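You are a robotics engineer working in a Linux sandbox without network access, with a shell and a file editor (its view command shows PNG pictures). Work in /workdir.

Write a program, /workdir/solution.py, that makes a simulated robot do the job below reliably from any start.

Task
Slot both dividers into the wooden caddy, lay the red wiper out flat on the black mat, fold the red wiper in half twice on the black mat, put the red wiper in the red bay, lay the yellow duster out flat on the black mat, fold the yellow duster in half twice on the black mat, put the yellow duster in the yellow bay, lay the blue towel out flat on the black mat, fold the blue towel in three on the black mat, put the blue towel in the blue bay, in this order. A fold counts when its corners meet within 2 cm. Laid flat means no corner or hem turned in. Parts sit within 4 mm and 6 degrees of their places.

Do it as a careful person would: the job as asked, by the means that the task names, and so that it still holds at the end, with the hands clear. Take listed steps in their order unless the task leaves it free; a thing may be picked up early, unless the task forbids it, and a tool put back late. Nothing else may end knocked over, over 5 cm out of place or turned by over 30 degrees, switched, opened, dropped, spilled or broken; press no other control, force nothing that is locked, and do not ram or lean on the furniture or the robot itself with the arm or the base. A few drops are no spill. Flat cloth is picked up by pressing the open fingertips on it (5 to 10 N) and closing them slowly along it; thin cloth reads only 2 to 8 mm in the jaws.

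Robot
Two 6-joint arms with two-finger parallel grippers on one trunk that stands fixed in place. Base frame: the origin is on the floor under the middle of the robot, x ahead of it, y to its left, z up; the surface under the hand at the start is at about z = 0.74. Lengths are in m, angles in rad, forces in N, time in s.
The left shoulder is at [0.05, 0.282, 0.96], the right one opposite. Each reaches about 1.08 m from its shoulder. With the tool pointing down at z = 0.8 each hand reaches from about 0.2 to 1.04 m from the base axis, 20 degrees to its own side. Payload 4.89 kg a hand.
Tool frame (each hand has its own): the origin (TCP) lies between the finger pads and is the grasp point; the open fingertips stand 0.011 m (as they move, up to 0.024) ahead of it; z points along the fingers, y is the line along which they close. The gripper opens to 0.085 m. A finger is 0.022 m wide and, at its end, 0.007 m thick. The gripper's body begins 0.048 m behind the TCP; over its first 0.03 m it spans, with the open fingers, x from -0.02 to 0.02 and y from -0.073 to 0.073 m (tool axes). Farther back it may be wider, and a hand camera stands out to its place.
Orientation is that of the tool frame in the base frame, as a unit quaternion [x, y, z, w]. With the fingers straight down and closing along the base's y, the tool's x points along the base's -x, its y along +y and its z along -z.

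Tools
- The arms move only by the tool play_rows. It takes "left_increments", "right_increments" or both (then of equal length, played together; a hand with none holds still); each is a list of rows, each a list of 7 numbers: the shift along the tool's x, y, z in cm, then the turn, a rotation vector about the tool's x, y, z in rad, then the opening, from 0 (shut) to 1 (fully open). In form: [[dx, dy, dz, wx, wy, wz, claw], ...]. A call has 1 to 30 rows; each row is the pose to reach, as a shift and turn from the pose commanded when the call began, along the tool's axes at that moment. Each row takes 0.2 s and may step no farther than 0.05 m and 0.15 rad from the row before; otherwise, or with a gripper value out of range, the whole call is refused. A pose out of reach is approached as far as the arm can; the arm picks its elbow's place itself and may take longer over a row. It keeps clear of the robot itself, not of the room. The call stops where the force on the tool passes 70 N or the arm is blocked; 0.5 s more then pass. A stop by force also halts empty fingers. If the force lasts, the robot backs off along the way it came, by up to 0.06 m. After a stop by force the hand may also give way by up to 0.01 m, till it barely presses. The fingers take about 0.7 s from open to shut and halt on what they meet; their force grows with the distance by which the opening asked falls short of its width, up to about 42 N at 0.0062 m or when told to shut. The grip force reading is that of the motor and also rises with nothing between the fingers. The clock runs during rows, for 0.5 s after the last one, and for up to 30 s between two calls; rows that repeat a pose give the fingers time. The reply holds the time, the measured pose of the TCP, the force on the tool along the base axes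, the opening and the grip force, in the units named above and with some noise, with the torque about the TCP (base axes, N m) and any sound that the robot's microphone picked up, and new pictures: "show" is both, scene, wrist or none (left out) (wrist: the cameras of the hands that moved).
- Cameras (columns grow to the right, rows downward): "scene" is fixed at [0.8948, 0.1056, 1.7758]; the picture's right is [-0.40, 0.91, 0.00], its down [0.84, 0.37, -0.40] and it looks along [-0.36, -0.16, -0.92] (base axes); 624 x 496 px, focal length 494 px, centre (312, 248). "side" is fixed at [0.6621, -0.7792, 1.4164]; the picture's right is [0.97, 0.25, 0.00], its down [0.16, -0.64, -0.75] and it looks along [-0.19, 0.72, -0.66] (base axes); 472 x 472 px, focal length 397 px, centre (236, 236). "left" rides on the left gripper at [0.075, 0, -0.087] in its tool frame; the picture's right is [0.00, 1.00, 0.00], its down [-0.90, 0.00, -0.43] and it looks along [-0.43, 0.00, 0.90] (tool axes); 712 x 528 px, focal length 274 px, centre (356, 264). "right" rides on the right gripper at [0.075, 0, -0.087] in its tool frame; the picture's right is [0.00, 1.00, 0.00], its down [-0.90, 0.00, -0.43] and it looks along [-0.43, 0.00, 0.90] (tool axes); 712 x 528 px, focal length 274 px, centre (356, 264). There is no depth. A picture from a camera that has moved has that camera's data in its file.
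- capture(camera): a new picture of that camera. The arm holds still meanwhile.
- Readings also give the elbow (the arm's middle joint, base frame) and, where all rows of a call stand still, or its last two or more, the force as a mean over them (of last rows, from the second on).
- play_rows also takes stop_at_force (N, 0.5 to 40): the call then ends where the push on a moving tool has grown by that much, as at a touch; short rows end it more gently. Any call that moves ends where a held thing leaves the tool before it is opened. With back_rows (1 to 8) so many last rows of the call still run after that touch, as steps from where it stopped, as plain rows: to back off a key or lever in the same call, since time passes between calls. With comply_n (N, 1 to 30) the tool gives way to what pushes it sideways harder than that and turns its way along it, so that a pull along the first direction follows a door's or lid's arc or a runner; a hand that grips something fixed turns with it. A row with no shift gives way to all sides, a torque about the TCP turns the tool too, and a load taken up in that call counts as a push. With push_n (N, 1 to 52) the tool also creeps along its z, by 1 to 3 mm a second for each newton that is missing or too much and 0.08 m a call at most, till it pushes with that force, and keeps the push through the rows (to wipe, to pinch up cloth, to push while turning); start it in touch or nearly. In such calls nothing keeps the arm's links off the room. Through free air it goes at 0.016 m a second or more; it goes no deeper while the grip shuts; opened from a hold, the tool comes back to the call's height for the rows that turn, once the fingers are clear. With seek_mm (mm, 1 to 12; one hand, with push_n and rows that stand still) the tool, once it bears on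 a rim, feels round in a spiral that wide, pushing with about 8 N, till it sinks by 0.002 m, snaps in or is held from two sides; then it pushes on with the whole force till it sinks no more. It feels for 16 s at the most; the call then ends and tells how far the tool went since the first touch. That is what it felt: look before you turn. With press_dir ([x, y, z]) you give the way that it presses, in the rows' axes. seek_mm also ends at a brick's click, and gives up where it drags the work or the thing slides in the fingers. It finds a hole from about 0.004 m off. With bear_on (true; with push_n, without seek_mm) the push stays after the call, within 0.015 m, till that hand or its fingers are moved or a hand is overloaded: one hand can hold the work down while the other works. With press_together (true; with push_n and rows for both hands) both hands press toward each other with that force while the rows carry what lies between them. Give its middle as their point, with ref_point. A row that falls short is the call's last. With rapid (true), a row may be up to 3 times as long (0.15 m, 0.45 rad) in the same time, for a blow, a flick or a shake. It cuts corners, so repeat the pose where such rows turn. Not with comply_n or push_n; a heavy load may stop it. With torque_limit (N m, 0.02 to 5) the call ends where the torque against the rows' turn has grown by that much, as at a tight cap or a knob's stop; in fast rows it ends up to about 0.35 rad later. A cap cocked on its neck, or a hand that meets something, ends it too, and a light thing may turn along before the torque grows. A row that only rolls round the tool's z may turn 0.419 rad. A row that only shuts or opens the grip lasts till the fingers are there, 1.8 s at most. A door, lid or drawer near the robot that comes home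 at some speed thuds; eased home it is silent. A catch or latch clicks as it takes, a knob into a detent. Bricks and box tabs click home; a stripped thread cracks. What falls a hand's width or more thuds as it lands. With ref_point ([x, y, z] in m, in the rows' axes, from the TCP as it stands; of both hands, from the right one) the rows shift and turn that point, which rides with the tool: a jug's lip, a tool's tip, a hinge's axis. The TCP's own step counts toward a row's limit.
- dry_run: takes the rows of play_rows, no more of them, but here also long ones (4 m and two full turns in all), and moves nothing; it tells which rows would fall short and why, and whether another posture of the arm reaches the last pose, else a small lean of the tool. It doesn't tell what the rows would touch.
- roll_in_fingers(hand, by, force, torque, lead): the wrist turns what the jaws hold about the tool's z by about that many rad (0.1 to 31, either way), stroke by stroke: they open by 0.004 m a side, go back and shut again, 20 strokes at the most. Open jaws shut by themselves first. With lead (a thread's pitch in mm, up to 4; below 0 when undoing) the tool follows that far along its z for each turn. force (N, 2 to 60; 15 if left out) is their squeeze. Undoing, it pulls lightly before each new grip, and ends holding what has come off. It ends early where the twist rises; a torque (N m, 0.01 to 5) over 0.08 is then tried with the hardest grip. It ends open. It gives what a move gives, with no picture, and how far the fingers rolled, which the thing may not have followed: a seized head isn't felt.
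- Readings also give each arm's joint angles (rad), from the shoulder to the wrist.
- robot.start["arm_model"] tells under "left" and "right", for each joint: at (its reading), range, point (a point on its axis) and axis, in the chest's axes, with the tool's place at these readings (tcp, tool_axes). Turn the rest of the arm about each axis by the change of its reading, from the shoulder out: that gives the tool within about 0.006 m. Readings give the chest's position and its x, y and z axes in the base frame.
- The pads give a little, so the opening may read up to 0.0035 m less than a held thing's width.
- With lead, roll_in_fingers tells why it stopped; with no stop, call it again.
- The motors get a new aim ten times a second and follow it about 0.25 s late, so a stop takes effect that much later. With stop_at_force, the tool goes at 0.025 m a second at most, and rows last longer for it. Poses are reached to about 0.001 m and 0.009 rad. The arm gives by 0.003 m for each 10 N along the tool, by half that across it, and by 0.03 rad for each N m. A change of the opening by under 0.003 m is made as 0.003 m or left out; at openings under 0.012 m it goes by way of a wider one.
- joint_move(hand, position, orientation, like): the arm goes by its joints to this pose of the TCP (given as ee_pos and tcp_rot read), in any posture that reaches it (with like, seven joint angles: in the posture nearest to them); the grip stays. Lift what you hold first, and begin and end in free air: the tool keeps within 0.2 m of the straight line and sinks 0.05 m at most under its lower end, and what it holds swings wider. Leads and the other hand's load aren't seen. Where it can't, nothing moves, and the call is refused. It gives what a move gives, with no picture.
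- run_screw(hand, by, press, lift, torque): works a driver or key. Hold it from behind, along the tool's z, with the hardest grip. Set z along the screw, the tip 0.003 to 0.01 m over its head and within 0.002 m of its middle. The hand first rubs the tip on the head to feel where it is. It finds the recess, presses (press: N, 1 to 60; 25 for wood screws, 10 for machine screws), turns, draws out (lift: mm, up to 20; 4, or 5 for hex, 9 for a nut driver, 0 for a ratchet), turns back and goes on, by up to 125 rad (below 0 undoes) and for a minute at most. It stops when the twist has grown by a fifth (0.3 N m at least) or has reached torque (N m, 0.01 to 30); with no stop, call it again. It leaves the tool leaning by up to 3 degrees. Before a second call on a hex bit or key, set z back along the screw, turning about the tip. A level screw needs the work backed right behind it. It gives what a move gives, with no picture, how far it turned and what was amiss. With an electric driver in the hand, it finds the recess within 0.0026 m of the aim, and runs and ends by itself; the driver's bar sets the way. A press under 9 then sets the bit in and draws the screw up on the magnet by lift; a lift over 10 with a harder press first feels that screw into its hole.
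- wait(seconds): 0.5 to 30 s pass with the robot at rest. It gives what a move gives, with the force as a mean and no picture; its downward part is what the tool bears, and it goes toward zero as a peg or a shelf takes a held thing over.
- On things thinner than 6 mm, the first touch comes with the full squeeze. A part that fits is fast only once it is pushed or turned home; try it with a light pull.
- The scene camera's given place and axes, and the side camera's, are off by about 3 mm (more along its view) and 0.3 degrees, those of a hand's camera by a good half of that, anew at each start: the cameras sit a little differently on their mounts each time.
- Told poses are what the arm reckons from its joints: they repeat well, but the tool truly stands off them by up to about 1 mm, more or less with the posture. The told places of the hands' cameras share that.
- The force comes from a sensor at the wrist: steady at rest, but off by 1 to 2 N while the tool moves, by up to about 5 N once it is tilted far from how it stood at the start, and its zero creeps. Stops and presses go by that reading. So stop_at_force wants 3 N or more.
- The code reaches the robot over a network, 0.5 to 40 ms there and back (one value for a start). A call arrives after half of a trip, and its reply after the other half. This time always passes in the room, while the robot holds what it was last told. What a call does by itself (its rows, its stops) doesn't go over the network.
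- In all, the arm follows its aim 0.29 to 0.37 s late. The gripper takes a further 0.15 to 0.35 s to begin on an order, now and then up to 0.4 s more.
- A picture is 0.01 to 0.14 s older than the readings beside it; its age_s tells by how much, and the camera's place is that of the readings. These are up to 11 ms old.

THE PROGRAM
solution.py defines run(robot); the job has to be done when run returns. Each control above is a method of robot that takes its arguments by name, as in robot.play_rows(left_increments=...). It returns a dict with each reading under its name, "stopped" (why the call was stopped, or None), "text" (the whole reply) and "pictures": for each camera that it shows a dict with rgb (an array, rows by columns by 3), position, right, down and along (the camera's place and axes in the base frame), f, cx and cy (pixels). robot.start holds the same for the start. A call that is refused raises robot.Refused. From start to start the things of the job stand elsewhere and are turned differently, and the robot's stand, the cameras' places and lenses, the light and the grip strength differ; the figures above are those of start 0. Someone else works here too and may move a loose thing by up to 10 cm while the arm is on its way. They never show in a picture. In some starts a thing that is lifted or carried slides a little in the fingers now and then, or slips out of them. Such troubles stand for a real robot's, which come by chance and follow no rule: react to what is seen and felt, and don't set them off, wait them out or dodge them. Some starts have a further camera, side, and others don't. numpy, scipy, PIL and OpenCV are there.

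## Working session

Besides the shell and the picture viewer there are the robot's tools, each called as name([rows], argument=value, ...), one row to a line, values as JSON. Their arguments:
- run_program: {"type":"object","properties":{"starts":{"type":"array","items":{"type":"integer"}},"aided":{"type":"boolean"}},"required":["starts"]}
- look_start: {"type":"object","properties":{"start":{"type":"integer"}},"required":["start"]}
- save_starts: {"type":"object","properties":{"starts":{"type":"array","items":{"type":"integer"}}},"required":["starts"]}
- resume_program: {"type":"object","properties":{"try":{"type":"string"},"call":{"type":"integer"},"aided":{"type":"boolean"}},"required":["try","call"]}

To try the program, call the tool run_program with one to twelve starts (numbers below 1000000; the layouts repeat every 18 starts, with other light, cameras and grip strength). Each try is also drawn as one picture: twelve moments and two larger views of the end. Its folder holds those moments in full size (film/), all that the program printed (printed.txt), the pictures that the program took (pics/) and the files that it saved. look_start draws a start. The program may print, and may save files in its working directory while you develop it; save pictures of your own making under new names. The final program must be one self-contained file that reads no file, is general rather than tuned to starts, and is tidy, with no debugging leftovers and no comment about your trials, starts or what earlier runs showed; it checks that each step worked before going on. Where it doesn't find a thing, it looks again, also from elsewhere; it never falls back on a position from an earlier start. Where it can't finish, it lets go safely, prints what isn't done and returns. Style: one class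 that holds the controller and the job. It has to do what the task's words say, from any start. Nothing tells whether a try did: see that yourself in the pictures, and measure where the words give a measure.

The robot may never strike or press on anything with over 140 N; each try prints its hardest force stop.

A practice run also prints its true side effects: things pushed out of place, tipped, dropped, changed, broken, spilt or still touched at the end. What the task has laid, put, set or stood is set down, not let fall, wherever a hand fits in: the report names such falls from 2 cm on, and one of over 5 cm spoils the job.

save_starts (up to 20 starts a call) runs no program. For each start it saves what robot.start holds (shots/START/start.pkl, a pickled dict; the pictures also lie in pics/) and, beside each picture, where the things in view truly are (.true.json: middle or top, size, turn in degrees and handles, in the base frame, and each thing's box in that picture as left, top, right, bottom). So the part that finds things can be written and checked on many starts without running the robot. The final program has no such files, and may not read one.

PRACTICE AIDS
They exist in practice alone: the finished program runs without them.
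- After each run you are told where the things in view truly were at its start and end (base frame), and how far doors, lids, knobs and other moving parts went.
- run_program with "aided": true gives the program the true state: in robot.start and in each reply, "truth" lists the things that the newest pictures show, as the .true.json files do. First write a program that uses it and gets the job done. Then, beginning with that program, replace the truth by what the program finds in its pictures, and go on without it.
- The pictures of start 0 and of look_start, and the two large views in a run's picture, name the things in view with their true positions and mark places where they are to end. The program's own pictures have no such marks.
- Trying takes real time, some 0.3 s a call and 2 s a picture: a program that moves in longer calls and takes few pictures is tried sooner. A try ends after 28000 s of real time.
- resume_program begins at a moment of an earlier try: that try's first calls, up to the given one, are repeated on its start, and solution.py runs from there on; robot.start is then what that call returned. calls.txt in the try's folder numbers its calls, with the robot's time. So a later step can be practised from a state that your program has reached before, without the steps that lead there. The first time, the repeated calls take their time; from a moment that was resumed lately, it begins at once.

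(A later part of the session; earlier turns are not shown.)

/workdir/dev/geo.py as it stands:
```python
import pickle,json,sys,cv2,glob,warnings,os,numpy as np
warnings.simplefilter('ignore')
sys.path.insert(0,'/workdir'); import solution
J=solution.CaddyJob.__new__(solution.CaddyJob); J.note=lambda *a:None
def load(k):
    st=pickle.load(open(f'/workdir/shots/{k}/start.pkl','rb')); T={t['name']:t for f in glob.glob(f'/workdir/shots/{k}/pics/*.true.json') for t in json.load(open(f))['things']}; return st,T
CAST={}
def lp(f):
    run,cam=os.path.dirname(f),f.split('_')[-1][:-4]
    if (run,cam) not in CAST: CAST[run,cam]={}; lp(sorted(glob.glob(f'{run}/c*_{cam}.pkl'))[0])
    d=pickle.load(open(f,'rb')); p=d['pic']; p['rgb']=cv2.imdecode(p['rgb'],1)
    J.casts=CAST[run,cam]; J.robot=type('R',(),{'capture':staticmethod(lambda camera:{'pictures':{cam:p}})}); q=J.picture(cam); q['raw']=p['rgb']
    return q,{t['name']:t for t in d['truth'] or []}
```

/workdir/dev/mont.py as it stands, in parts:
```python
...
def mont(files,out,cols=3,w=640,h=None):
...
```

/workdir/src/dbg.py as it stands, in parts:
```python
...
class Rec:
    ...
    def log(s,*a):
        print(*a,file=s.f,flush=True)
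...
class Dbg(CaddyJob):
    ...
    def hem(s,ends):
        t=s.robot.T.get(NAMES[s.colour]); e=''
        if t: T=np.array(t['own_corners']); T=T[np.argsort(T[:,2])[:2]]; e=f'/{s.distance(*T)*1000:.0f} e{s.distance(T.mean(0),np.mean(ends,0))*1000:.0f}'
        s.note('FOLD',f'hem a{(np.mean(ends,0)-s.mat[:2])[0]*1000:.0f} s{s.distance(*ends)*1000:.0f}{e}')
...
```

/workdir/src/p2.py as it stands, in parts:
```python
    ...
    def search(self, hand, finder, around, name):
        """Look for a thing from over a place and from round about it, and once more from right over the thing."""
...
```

View /workdir/dev/m.png

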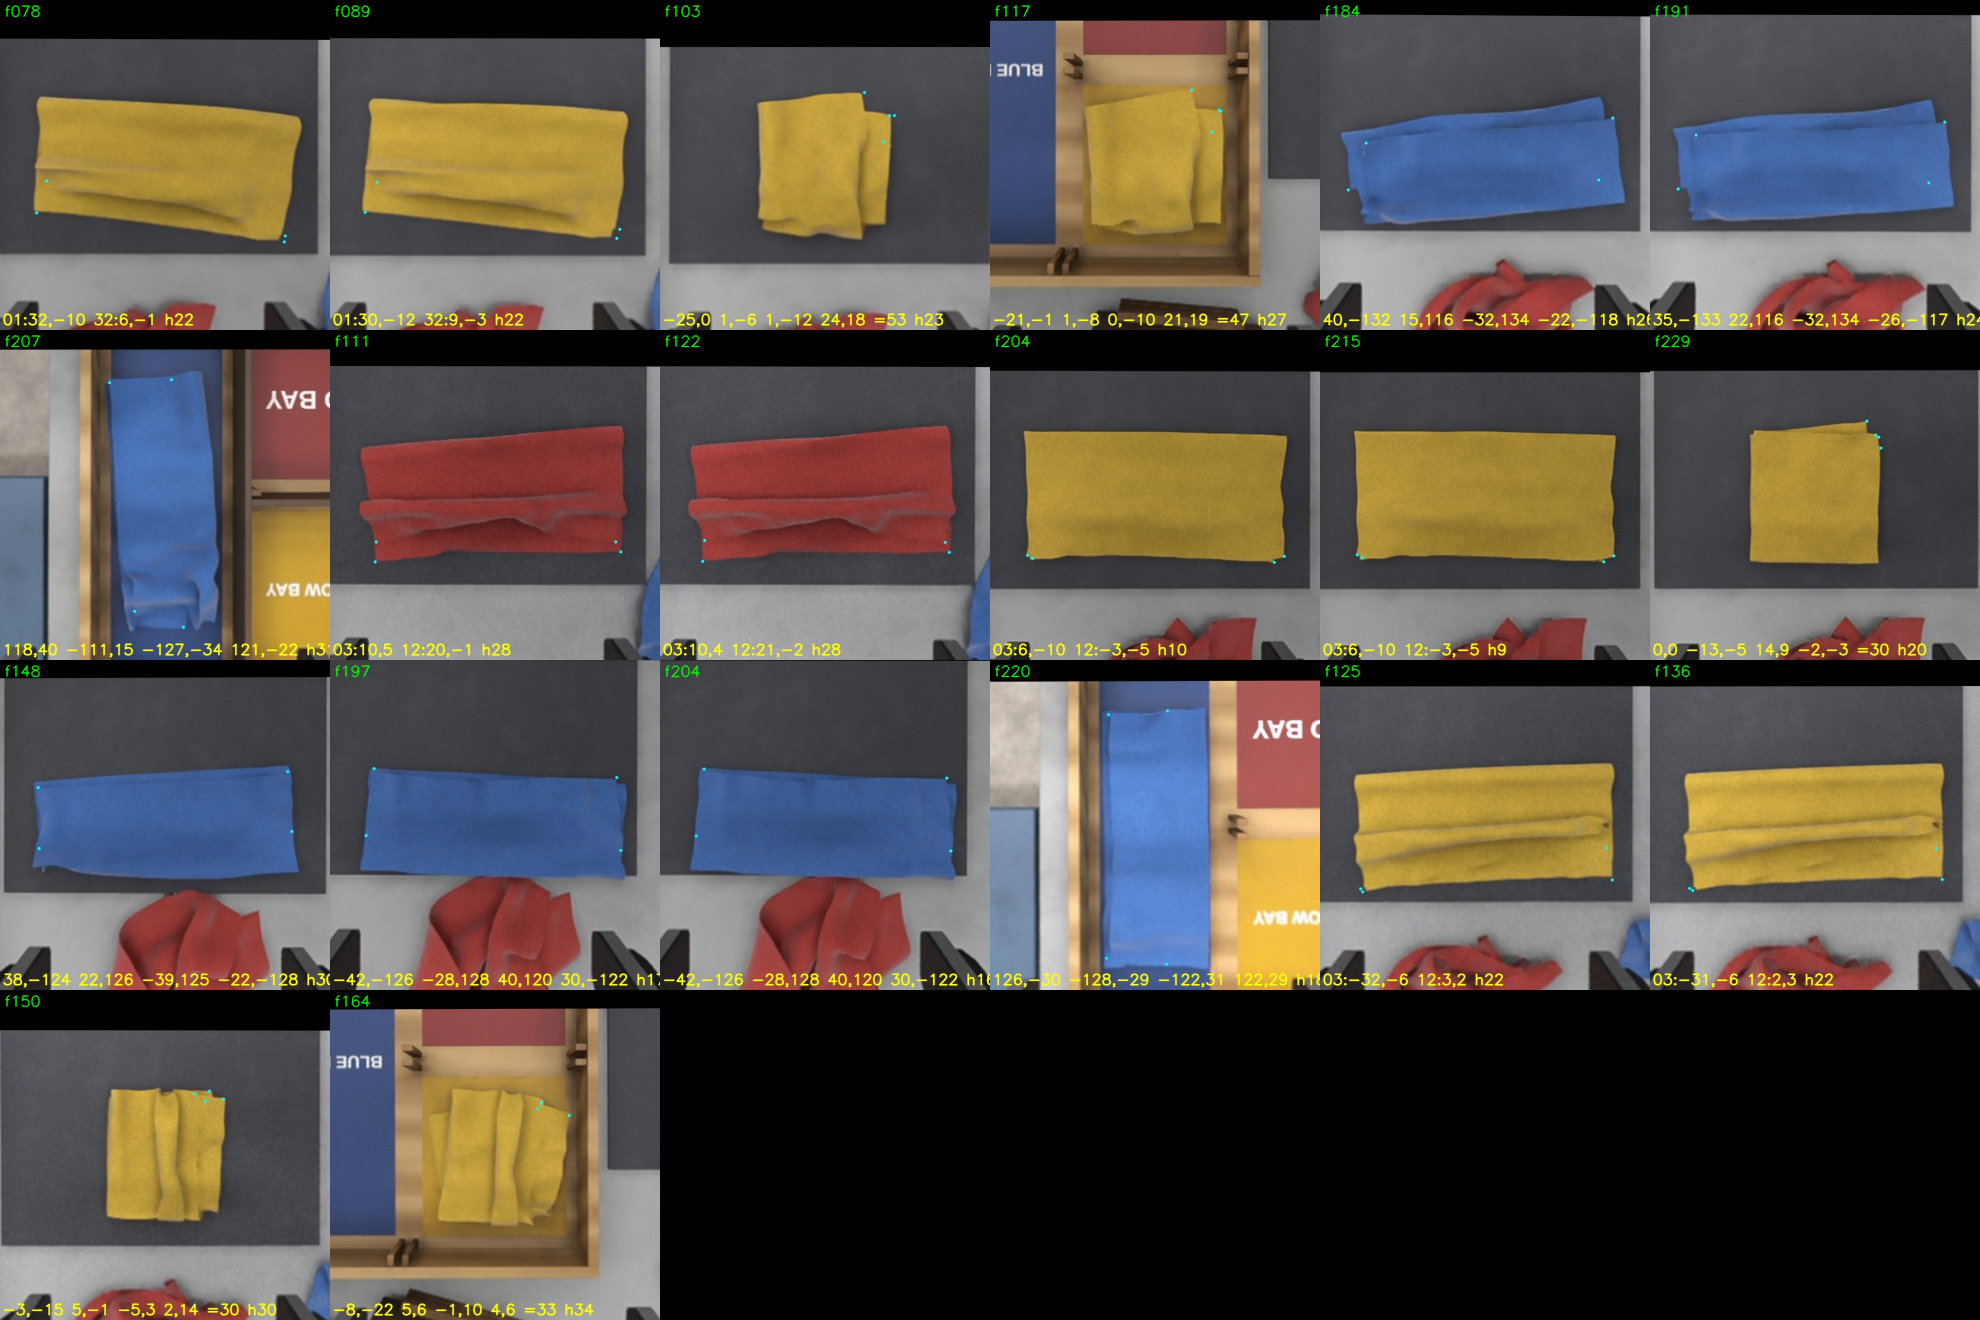

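```bash
cd /workdir; cat dev/mont.py; python3 - <<'E'
import sys,glob,re
sys.path.insert(0,'dev')
from mont import mont
N=lambda f:int(re.search(r'(\d+)[a-z]?\.jpg',f).group(1))
fs=[f for k in (0,1,3,6,7,12,14,17) for f in sorted(glob.glob(f'runs/077_start{k}/v*.jpg'),key=N)]
print(len(fs)); mont(fs,'dev/m.png',9,220,220)
E
```

```text
import sys,cv2,numpy as np,glob,os
def mont(files,out,cols=3,w=640,h=None):
    ims=[]
    if not files: return cv2.imwrite(out,np.zeros((8,8,3),np.uint8))
    for f in files:
        im=cv2.imread(f) if isinstance(f,str) else f
        hh=h or int(w*528/712)
        s=min(w/im.shape[1],hh/im.shape[0])
        r=cv2.resize(im,None,fx=s,fy=s,interpolation=cv2.INTER_AREA if s<1 else cv2.INTER_CUBIC)[:hh,:w]
        c=np.zeros((hh,w,3),np.uint8); c[:r.shape[0],:r.shape[1]]=r
        if isinstance(f,str): cv2.putText(c,os.path.basename(f)[:-4],(4,16),0,0.5,(0,255,0),1,cv2.LINE_AA)
        ims.append(c)
    while len(ims)%cols: ims.append(np.zeros_like(ims[0]))
    cv2.imwrite(out,np.vstack([np.hstack(ims[i:i+cols]) for i in range(0,len(ims),cols)]))
if __name__=='__main__':
    mont(sys.argv[3:],"/workdir/dev/m.png",int(sys.argv[1]),int(sys.argv[2]),int(sys.argv[2]) if sys.argv[3].endswith("jpg") else None)
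52
```

View /workdir/dev/m.png

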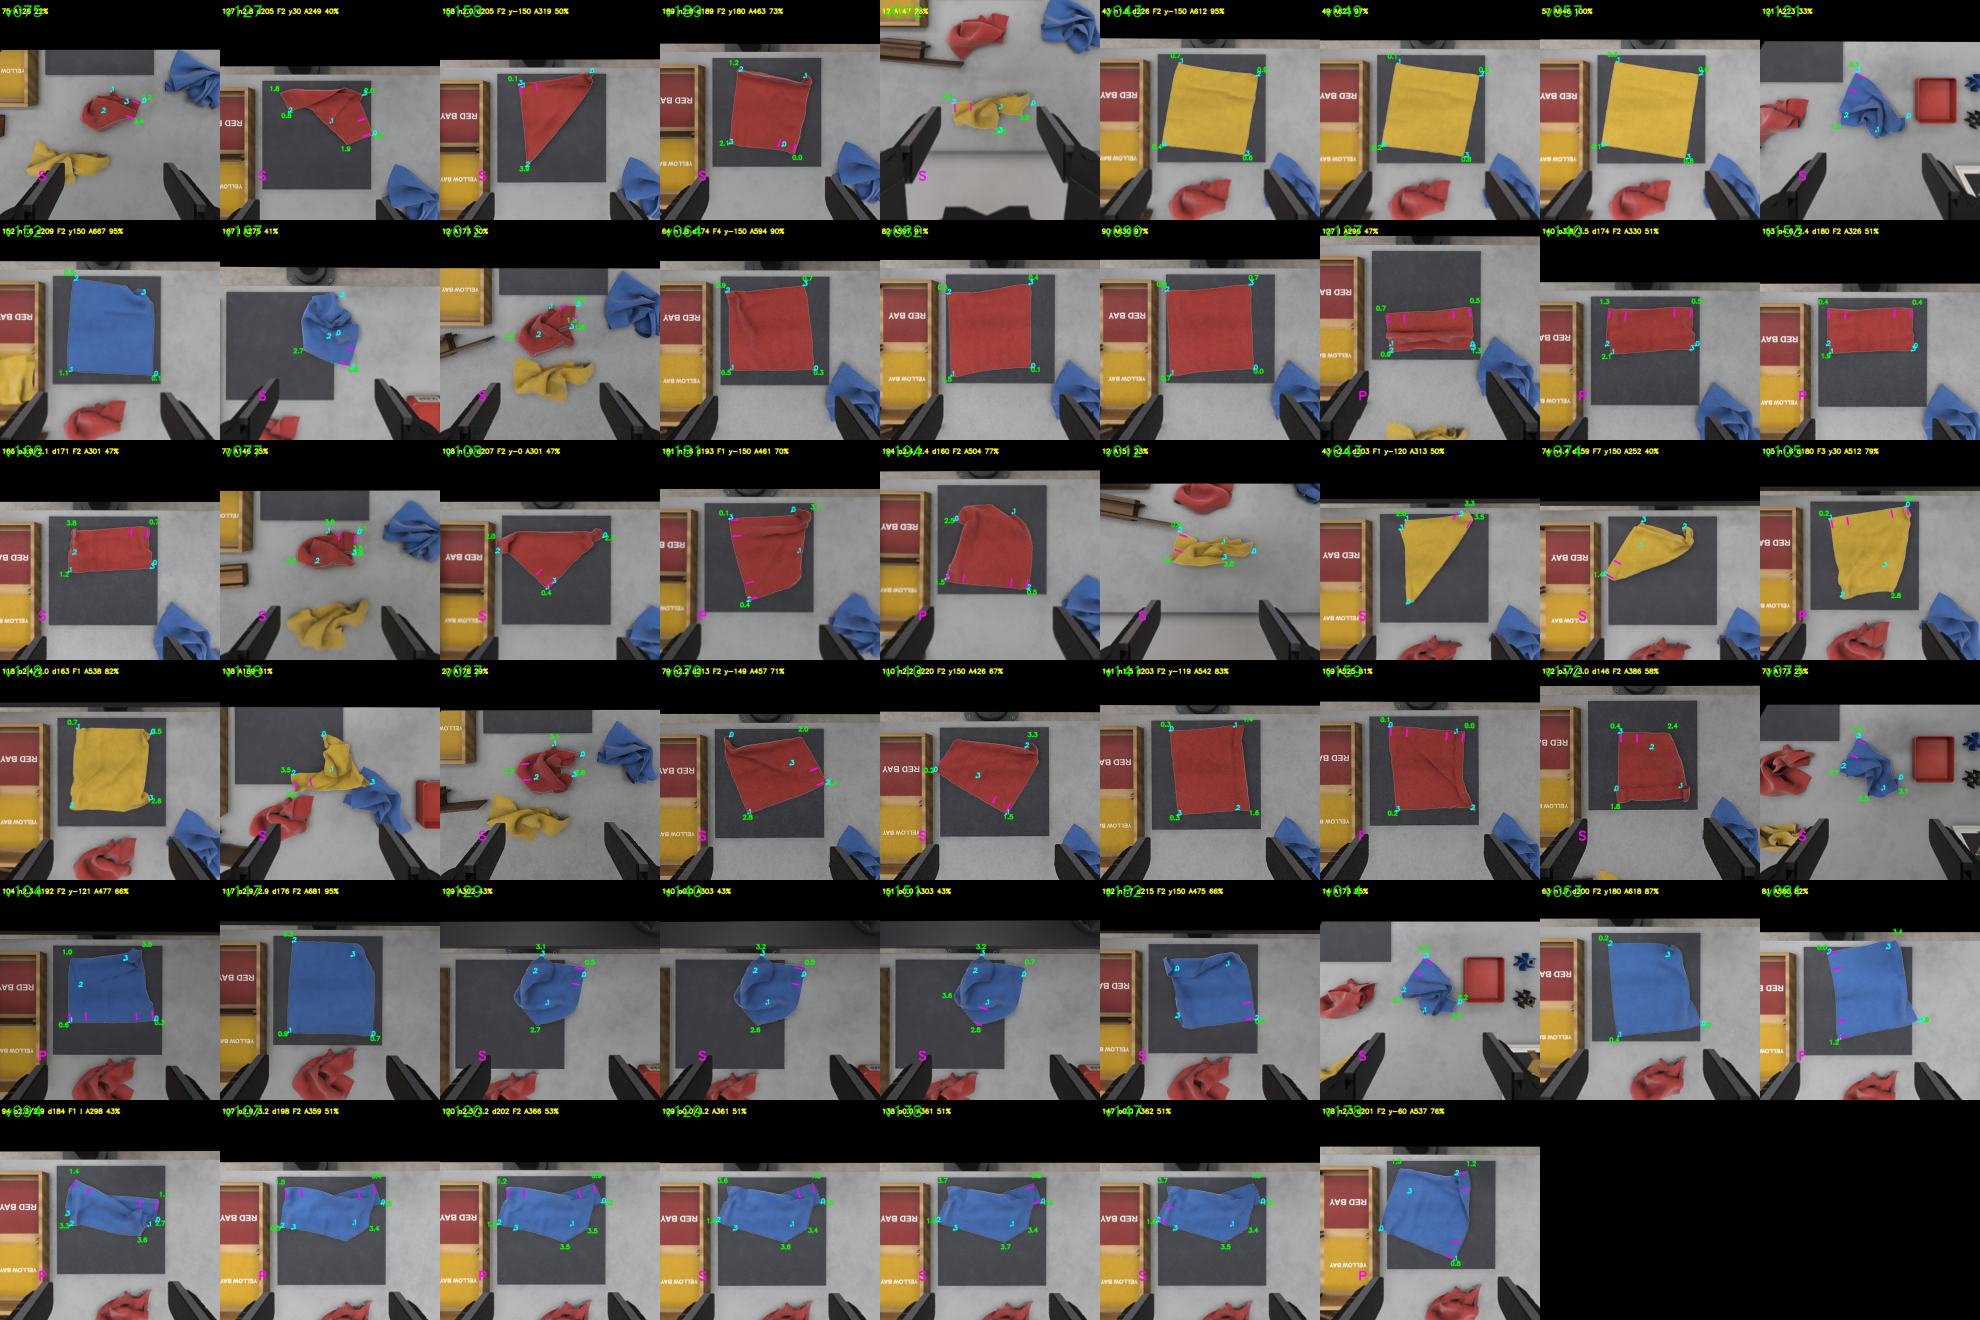

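```bash
cd /workdir; for s in "1 153 163" "14 118 127" "7 119 136"; do set -- $s; echo == $1; awk -v a=$2 -v b=$3 '/^#/{n=substr($1,2)+0; if(n>=a&&n<=b)print}' runs/077_start$1/log.txt | cut -c1-200; done; echo; grep -n "TXT" runs/077_start*/log.txt | cut -c1-330 | grep -v "push\|touch" | head -20; grep FLAT runs/077_start5/log.txt
```

```text
== 1
#153 257.5 {'rapid': True} | L [0.3963,0.1085,0.8771] F[0.2,0.2,0.5] o85.1
#154 259.8 {'rapid': True} | R [0.5411,-0.1539,0.8765] F[-0.2,-0.2,-0.3] o85.1
#155 260.9 {'rapid': True} | L [0.3963,0.1084,0.8772] F[0.0,-0.2,0.1] o85.1 | R [0.5402,-0.0531,0.8769] F[0.1,0.2,-0.3] o85.1
#156 263.0  | L [0.3965,0.1077,0.7722] F[-0.3,0.4,0.3] o13.1 | R [0.541,-0.0538,0.7718] F[-0.1,-0.3,0.1] o12.4
#157 264.7 {'push_n': 3} | L [0.3965,0.1077,0.7702] F[-0.6,0.4,3.8] o13.1 | R [0.5412,-0.0537,0.7689] F[-0.3,0.1,3.9] o12.4
#158 268.8  | L [0.364,0.1437,0.7702] F[-0.3,-0.8,2.7] o13.1
#159 272.7  | R [0.5649,-0.0811,0.7692] F[-7.2,9.4,3.7] o12.4
#160 274.5  | L [0.3752,0.1309,0.8885] F[0.6,0.3,0.2] o11.2 | R [0.562,-0.1419,0.8865] F[0.1,-0.5,0.0] o12.4 STOP stopped in row 4 (right hand): the force on the tool passed its limit at 70 N (the rea
#161 276.0  | L [0.3751,0.1308,0.8884] F[0.2,0.6,-0.4] o14.0 | R [0.5615,-0.1418,0.8866] F[0.4,0.2,-0.2] o12.4
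#162 278.3  | L [0.4922,0.4002,1.0133] F[-0.1,-0.3,-0.2] o84.8
#163 282.6  | R [0.4933,-0.36,1.0138] F[-0.1,0.2,0.3] o85.1
== 14
#118 195.8 {'rapid': True} | L [0.2824,0.0998,0.8765] F[-0.3,0.0,-0.3] o85.3
#119 198.0 {'rapid': True} | R [0.4402,-0.1549,0.8761] F[0.3,0.0,0.5] o85.3
#120 199.1 {'rapid': True} | L [0.2825,0.0998,0.8768] F[-0.4,0.1,0.7] o85.3 | R [0.44,-0.0551,0.8755] F[0.3,0.1,0.0] o85.3
#121 201.1  | L [0.2829,0.0997,0.7712] F[-1.0,0.9,0.1] o13.6 | R [0.44,-0.0551,0.77] F[0.9,-0.1,0.2] o13.3
#122 203.3 {'push_n': 3} | L [0.2831,0.0996,0.7696] F[-0.4,0.6,6.4] o13.3 | R [0.4402,-0.055,0.7697] F[0.4,-0.4,2.8] o13.6
#123 207.5  | L [0.2398,0.1421,0.7712] F[1.8,-0.8,2.2] o13.3
#124 211.4  | R [0.4672,-0.0818,0.77] F[-6.5,7.3,3.9] o13.3
#125 213.8  | L [0.2492,0.1308,0.8872] F[30.3,-42.0,-0.2] o13.3 | R [0.4584,-0.1514,0.8819] F[-30.0,41.5,0.6] o15.1
#126 216.6 {'rapid': True} | L [0.3576,0.0289,1.0462] F[-0.9,0.0,0.6] o85.3 | R [0.3953,-0.361,1.0213] F[0.0,0.3,0.2] o85.3
#127 216.6 capture{'camera': 'left'}
== 7
#119 211.9 {'rapid': True} | L [0.278,0.042,0.8784] F[0.0,-0.3,0.2] o84.8
#120 214.2 {'rapid': True} | R [0.4278,-0.2045,0.8775] F[-0.8,0.5,0.1] o85.2
#121 215.4 {'rapid': True} | L [0.2774,0.042,0.8778] F[0.1,-0.4,0.1] o84.8 | R [0.4278,-0.1044,0.8775] F[-0.6,0.5,0.7] o85.2
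#122 217.6  | L [0.278,0.042,0.7719] F[0.0,-0.4,0.1] o12.8 | R [0.4278,-0.1046,0.7725] F[-0.4,0.8,0.3] o12.8
#123 219.4 {'push_n': 3} | L [0.278,0.0417,0.7691] F[0.2,-0.5,3.0] o12.8 | R [0.4281,-0.1046,0.7686] F[-0.9,1.1,3.0] o12.8
#124 223.3  | L [0.2495,0.0699,0.7696] F[-1.5,1.6,12.4] o12.8
#125 227.3  | R [0.4562,-0.1324,0.7689] F[-1.3,0.8,1.6] o12.8
#126 228.8  | L [0.249,0.0697,0.8827] F[-0.1,-0.5,-0.7] o12.8 | R [0.4559,-0.2121,0.8835] F[-0.6,0.4,0.2] o12.8
#127 230.7 {'rapid': True} | L [0.4258,0.0308,0.8758] F[-0.6,-0.2,-0.2] o12.8
#128 232.7 {'rapid': True} | R [0.2788,-0.1902,0.8771] F[-0.7,0.6,-0.1] o12.8
#129 234.0 {'rapid': True} | L [0.4256,0.0303,0.8757] F[-0.5,-0.3,-0.1] o12.8 | R [0.2792,-0.0906,0.8767] F[-0.2,0.0,0.7] o12.8
#130 235.5  | L [0.4261,0.0304,0.7703] F[0.0,-0.5,0.0] o12.8 | R [0.2796,-0.0904,0.7718] F[-0.6,0.3,1.0] o12.8
#131 237.3 {'push_n': 3} | L [0.4259,0.0302,0.7687] F[-0.7,-0.1,4.5] o12.8 | R [0.2793,-0.0903,0.7698] F[-1.0,0.6,0.7] o12.8
#132 241.2  | L [0.4563,0.056,0.769] F[-1.2,0.4,5.3] o12.8
#133 245.2  | R [0.2487,-0.1155,0.7705] F[1.6,3.1,0.5] o12.8
#134 246.7  | L [0.4483,0.0484,0.8821] F[-20.6,-25.7,-0.3] o14.0 | R [0.2533,-0.1902,0.8872] F[19.8,26.1,-0.2] o13.6
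#135 249.6 {'rapid': True} | L [0.3668,-0.0222,1.0581] F[0.1,-0.6,-0.9] o85.2 | R [0.3899,-0.4074,1.014] F[-1.1,1.3,0.3] o85.2
#136 249.6 capture{'camera': 'left'}

runs/077_start12/log.txt:25:#21 26.7 {'rapid': True} | R [0.9405,-0.3096,0.9728] F[0.3,-0.4,0.0] o85.1 TXT right hand out of reach, approached as far as the arm can: row 4 (row 4: joint 3 at its end (1 is at the shoulder); short by 0.055 m and 0.035 rad)
runs/077_start14/log.txt:178:#130 221.5  | L [0.2459,0.2268,0.7918] F[-0.3,0.0,0.6] o38.0 TXT left hand out of reach, approached as far as the arm can: row 13 (row 13: the arm would meet the robot's body; short by 0.015 m and 0.0 rad)
runs/077_start14/log.txt:192:#141 237.4  | L [0.2466,0.2277,0.7924] F[0.3,0.1,0.7] o38.3 TXT left hand out of reach, approached as far as the arm can: row 13 (row 13: the arm would meet the robot's body; short by 0.015 m and 0.0 rad)
runs/077_start17/log.txt:93:#69 104.4  | L [0.2863,0.2667,0.7714] F[3.7,-3.1,0.3] o13.3 TXT left hand out of reach, approached as far as the arm can: row 7 (row 7: the arm would meet the robot's body; short by 0.01 m and 0.0 rad)
runs/077_start17/log.txt:118:#89 150.8  | L [0.3407,0.2496,0.8136] F[-0.3,-0.6,-0.2] o2.9 | R [0.3274,0.0706,0.7968] F[-0.3,0.5,0.2] o2.3 TXT left hand out of reach, approached as far as the arm can: row 12 (row 12: the arm would meet the robot's body; short by 0.024 m and 0.0 rad)
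runs/077_start17/log.txt:144:#108 188.5  | L [0.2915,0.2796,0.7774] F[-0.2,0.3,0.3] o40.0 | R [0.295,0.0615,0.7694] F[0.1,-0.3,0.3] o39.7 TXT left hand out of reach, approached as far as the arm can: row 11 (row 11: the arm would meet the robot's body; short by 0.009 m and 0.0 rad)
runs/077_start17/log.txt:160:#121 215.0  | L [0.2907,0.2815,0.7827] F[0.0,0.3,0.0] o40.3 | R [0.2971,0.0673,0.77] F[-0.4,-0.3,0.7] o40.0 TXT left hand out of reach, approached as far as the arm can: row 11 (row 11: the arm would meet the robot's body; short by 0.014 m and 0.0 rad)
runs/077_start17/log.txt:165:#126 224.1  | L [0.2918,0.2778,0.773] F[0.1,-0.4,0.0] o49.9 | R [0.2967,0.0665,0.7676] F[-0.3,0.5,0.4] o49.9 TXT left hand out of reach, approached as far as the arm can: row 6 (row 6: the arm would meet the robot's body; short by 0.005 m and 0.0 rad)
runs/077_start17/log.txt:172:#130 230.4  | L [0.288,0.2767,0.7823] F[0.2,0.3,-0.2] o37.7 TXT left hand out of reach, approached as far as the arm can: row 10 (row 10: the arm would meet the robot's body; short by 0.013 m and 0.0 rad)
runs/077_start17/log.txt:184:#139 244.8  | L [0.2988,0.2984,0.7882] F[-0.1,0.1,-0.5] o38.0 TXT left hand out of reach, approached as far as the arm can: row 12 (row 12: the arm would meet the robot's body; short by 0.007 m and 0.0 rad)
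runs/077_start5/log.txt:82:#64 113.8  | L [0.274,0.2501,0.7713] F[-0.1,-0.5,-0.5] o13.2 TXT left hand out of reach, approached as far as the arm can: row 6 (row 6: the arm would meet the robot's body; short by 0.004 m and 0.0 rad)
runs/077_start6/log.txt:25:#21 27.3 {'rapid': True} | R [0.9234,-0.1802,0.945] F[0.3,0.6,-0.4] o85.2 TXT right hand out of reach, approached as far as the arm can: row 4 (row 4: joint 3 at its end (1 is at the shoulder); short by 0.022 m and 0.017 rad)
  * FLAT [15, 19, 10, 28, 22, 31] [16, 6, 3, 3] 11
  * FLAT [13, 21, 9, 14, 14, 27] [6, 6, 3, 1] 10
  * FLAT [6, 20, 9, 13, 12, 23] [6, 3, 3, 0] 9
  * FLAT [7, 19, 4, 13, 10, 21] [5, 2, 3, 1] 10
  * FLAT [7, 21, 5, 13, 11, 23] [6, 2, 3, 2] 10
  * FLAT [6, 17, 4, 12, 12, 17] [5, 3, 2, 4] 9
  * FLAT [3, 9, 4, 8, 6, 11] [4, 4, 2, 1] 3
  * FLAT [2, 9, 3, 5, 4, 11] [2, 4, 1, 2] 2
  * FLAT [4, 10, 2, 12, 10, 10] [2, 2, 5, 2] 3
  * FLAT [1, 10, 2, 7, 8, 8] [3, 1, 4, 2] 3
```

```bash
cd /workdir; cat dev/crop.py; python3 - <<'E'
import sys,glob,re,cv2
sys.path.insert(0,'dev')
from mont import mont
ims=[]
for k in (1,2,3,5,7,12,13,14,17):
    L=open(f'runs/077_start{k}/log.txt').read().split('\n'); n=0; last=None; want=False
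    for l in L:
        if l.startswith('#'): n=int(l.split()[0][1:])
        if '* truth' in l: tr=l
        if '* SEE' in l and '%' in l:
            last=n
            if want: ims.append(cv2.imread(f'runs/077_start{k}/v{n:03d}.jpg')[150:510,150:510]); want=False
        if 'ACT W' in l and not want: ims.append(cv2.imread(f'runs/077_start{k}/v{last:03d}.jpg')[150:510,150:510]); want=True; print(k,tr[9:])
mont(ims,'dev/m.png',6,330,330)
E
```

```text
import sys; sys.path.insert(0,'/workdir/dev')
from geo import *; from mont import mont
ims=[]; w=int(sys.argv[2])
for a in sys.argv[3:]:
    r,n=a.split(':'); f=glob.glob(f'/workdir/runs/{r}{"" if "_" in r else "*"}/c{int(n):03d}_*.pkl')[0]; pic,T=lp(f); T=T if isinstance(T,dict) else {t['name']:t for t in T}
    t=min((t for t in T.values() if 'own_corners' in t),key=lambda t:np.linalg.norm(np.subtract(t['centre'],pic['position']))); c=np.array(t['centre'])
    u=J.project(pic,c); h=0.115*pic['f']/((c-pic['position'])@pic['along']); k=w/2/h
    im=cv2.warpAffine(pic['raw'][...,::-1],np.array([[k,0,w/2-k*u[0]],[0,k,w/2-k*u[1]]]),(w,w),flags=cv2.INTER_CUBIC); im=np.uint8(255*(im/255)**0.7)
    for i,p in enumerate(t['own_corners']): q=((J.project(pic,np.array(p))-u)*k+w/2).astype(int).tolist(); cv2.circle(im,q,2,(255,255,0),-1); cv2.putText(im,str(i),q,0,0.45,(255,255,0),1)
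    ims.append(im)
mont(ims,'/workdir/dev/m.png',int(sys.argv[1]),w,w)
1  blue 0.95 0.761 [[0.597, 0.163, 0.745], [0.584, -0.091, 0.745], [0.31, -0.076, 0.745], [0.352, 0.126, 0.745]]
2  blue 0.92 0.768 [[0.408, 0.12, 0.754], [0.383, -0.04, 0.761], [0.655, -0.032, 0.745], [0.63, 0.221, 0.745]]
3  red 0.9 0.772 [[0.528, 0.143, 0.749], [0.526, -0.108, 0.753], [0.294, -0.122, 0.765], [0.274, 0.111, 0.745]]
5  blue 0.94 0.761 [[0.54, 0.251, 0.749], [0.521, 0.017, 0.745], [0.279, 0.009, 0.745], [0.273, 0.258, 0.745]]
7  yellow 0.82 0.768 [[0.246, 0.092, 0.745], [0.23, -0.131, 0.745], [0.466, -0.15, 0.754], [0.444, 0.087, 0.761]]
12  red 0.83 0.758 [[0.377, -0.082, 0.746], [0.365, 0.111, 0.75], [0.614, 0.118, 0.748], [0.63, -0.058, 0.748]]
13  yellow 0.9 0.769 [[0.393, 0.245, 0.769], [0.336, 0.039, 0.745], [0.587, 0.033, 0.745], [0.574, 0.287, 0.745]]
14  blue 0.95 0.763 [[0.495, 0.156, 0.745], [0.485, -0.094, 0.746], [0.213, -0.081, 0.745], [0.256, 0.095, 0.745]]
17  blue 0.87 0.766 [[0.523, 0.341, 0.745], [0.556, 0.091, 0.752], [0.282, 0.062, 0.745], [0.316, 0.235, 0.749]]
```

View /workdir/dev/m.png

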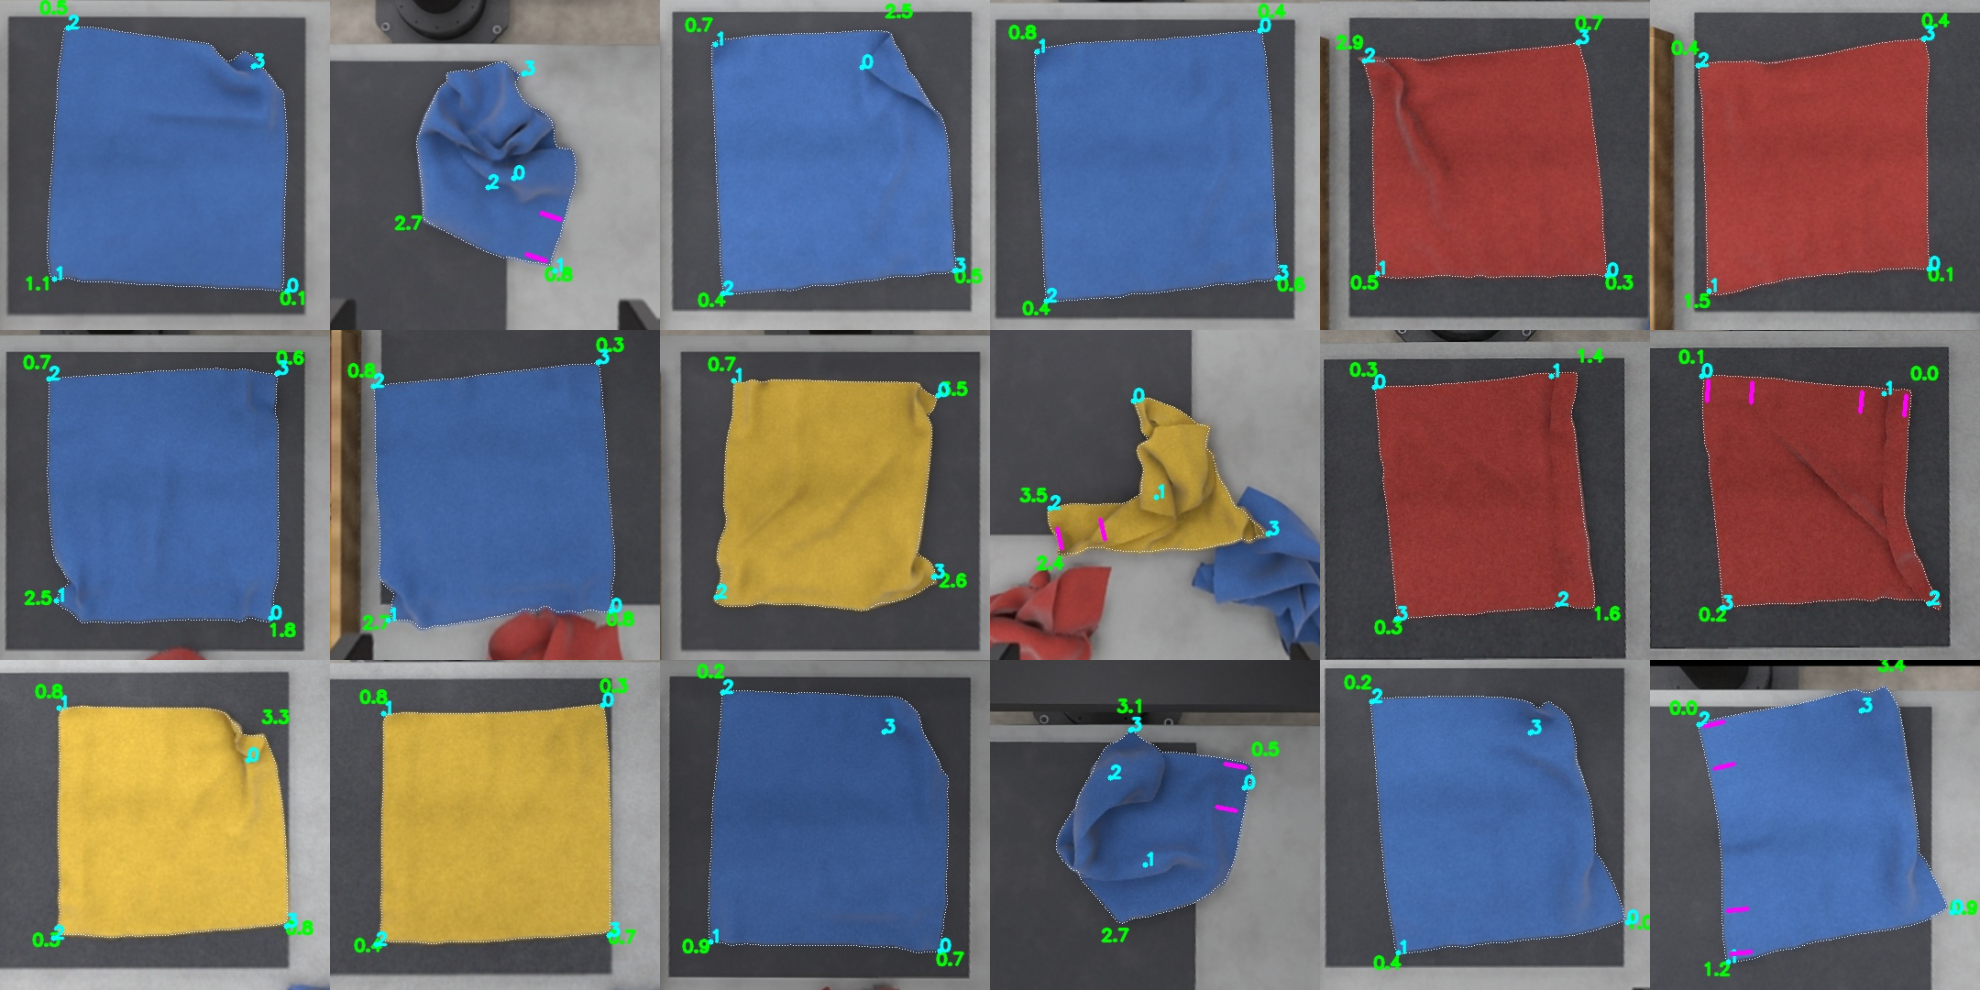

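```bash
cd /workdir
cp -r src /tmp/src_077
python3 - <<'E'
import re,glob,numpy as np
for f in glob.glob('/workdir/runs/0[3-7]*/log.txt'):
    for l in open(f):
        m=re.match(r'  \* truth (\w+) (1\.0|0\.99\d*) \S+ (.*)',l)
        if m and '077' in f:
            T=np.array(eval(m.group(3))); print(m.group(1),m.group(2),np.round(np.linalg.norm(T-np.roll(T,-1,0),axis=1)*1000),np.round(np.linalg.norm(T[:2]-T[2:],axis=1)*1000))
E
awk '/^#/{n=substr($1,2)+0; if(n>=229&&n<=238)print}' runs/077_start4/log.txt | cut -c1-230; grep FLAT runs/077_start{1,13,4}/log.txt
```

```text
blue 0.99 [247. 272. 252. 276.] [379. 362.]
blue 1.0 [253. 274. 256. 277.] [378. 372.]
yellow 1.0 [257. 252. 255. 256.] [362. 359.]
yellow 1.0 [255. 255. 255. 255.] [364. 358.]
blue 1.0 [251. 277. 256. 275.] [373. 376.]
blue 1.0 [253. 274. 252. 275.] [376. 370.]
blue 1.0 [254. 276. 253. 275.] [378. 371.]
blue 1.0 [255. 277. 253. 269.] [374. 372.]
#229 393.2 capture{'camera': 'left'}
#230 396.4 {'rapid': True} | L [0.5867,0.0743,0.8806] F[0.2,0.3,0.0] o84.8 | R [0.5869,-0.0311,0.8805] F[-0.6,0.0,0.6] o85.1
#231 399.6  | L [0.5871,0.075,0.7759] F[0.2,0.3,0.5] o41.9 | R [0.5874,-0.0311,0.7766] F[-0.5,0.3,0.9] o41.6
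#232 402.0 {'push_n': 6} | L [0.568,0.0725,0.7729] F[0.8,0.2,2.1] o2.9 | R [0.5674,-0.0299,0.7724] F[-0.4,-0.2,4.9] o2.6 STOP stopped in row 6 (right hand): the held thing left the tool; the commanded pose is now the measured one
#233 403.1  | L [0.5682,0.0732,0.8388] F[0.2,-0.2,-0.4] o2.9 | R [0.5673,-0.0298,0.8385] F[-0.2,1.1,0.0] o2.6
#234 407.0  | L [0.4624,0.0748,0.7892] F[0.3,0.7,0.5] o39.7 | R [0.4618,-0.0281,0.7892] F[-0.6,0.3,0.9] o40.3
#235 408.1  | L [0.4621,0.0748,0.8399] F[0.2,0.8,-0.1] o39.7 | R [0.4619,-0.0283,0.8397] F[-0.5,0.0,0.3] o40.3
#236 410.6 {'rapid': True} | L [0.4613,0.0235,1.0601] F[0.7,-0.1,-0.6] o85.1 | R [0.491,-0.3565,1.0146] F[-0.3,0.2,0.1] o85.1
#237 410.6 capture{'camera': 'left'}
#238 413.3  | L [0.4117,0.0629,0.7699] F[0.7,-0.2,0.3] o38.1
runs/077_start1/log.txt:  * FLAT [6, 17, 14, 10, 8, 26] [2, 2, 4, 6] 4
runs/077_start1/log.txt:  * FLAT [8, 12, 3, 8, 2, 20] [0, 3, 3, 1] 2
runs/077_start1/log.txt:  * FLAT [2, 4, 3, 5, 3, 7] [0, 3, 2, 2] 2
runs/077_start13/log.txt:  * FLAT [9, 12, 17, 10, 11, 23] [6, 4, 5, 2] 4
runs/077_start13/log.txt:  * FLAT [12, 9, 5, 9, 8, 18] [5, 5, 2, 1] 4
runs/077_start13/log.txt:  * FLAT [8, 10, 7, 9, 7, 18] [4, 3, 3, 0] 3
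runs/077_start13/log.txt:  * FLAT [9, 6, 4, 5, 6, 12] [3, 5, 1, 2] 3
runs/077_start4/log.txt:  * FLAT [6, 13, 13, 10, 16, 14] [0, 6, 4, 6] 5
runs/077_start4/log.txt:  * FLAT [7, 10, 6, 12, 12, 14] [0, 5, 5, 4] 3
runs/077_start4/log.txt:  * FLAT [8, 11, 7, 2, 11, 10] [1, 5, 4, 2] 4
runs/077_start4/log.txt:  * FLAT [5, 10, 8, 4, 10, 9] [1, 4, 3, 2] 4
```

```bash
cd /workdir; grep -h "left the tool" runs/0[2-7]*/log.txt | grep '^#' | sed 's/F\[[^]]*\]//g; s/the held thing.*//' | cut -c1-170 | tail -30
```

```text
#50 83.9  | L [0.3665,0.1392,0.7904]  o2.3 | R [0.376,-0.1021,0.7898]  o0.0 STOP stopped in row 1 (right hand): 
#33 145.7  | L [0.4528,-0.2149,0.8211]  o19.6 | R [0.4501,-0.3972,0.8403]  o21.6 STOP stopped in row 2 (left hand): 
#31 41.5  | R [0.8029,-0.2636,0.8516]  o0.0 STOP stopped in row 4 (right hand): 
#30 42.0  | R [0.484,-0.335,0.8511]  o0.0 STOP stopped in row 9 (right hand): 
#27 37.4  | R [0.8048,-0.2691,0.8508]  o0.0 STOP stopped in row 4 (right hand): 
#30 210.8  | L [0.4936,0.1497,0.7909]  o67.2 | R [0.3866,0.1349,0.7899]  o66.0 STOP stopped in row 1 (left hand): 
#93 149.9  | L [0.5997,0.1001,1.1]  o2.4 | R [0.5999,-0.0999,1.1007]  o0.0 STOP stopped in row 15 (right hand): 
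#232 402.0 {'push_n': 6} | L [0.568,0.0725,0.7729]  o2.9 | R [0.5674,-0.0299,0.7724]  o2.6 STOP stopped in row 6 (right hand): 
```

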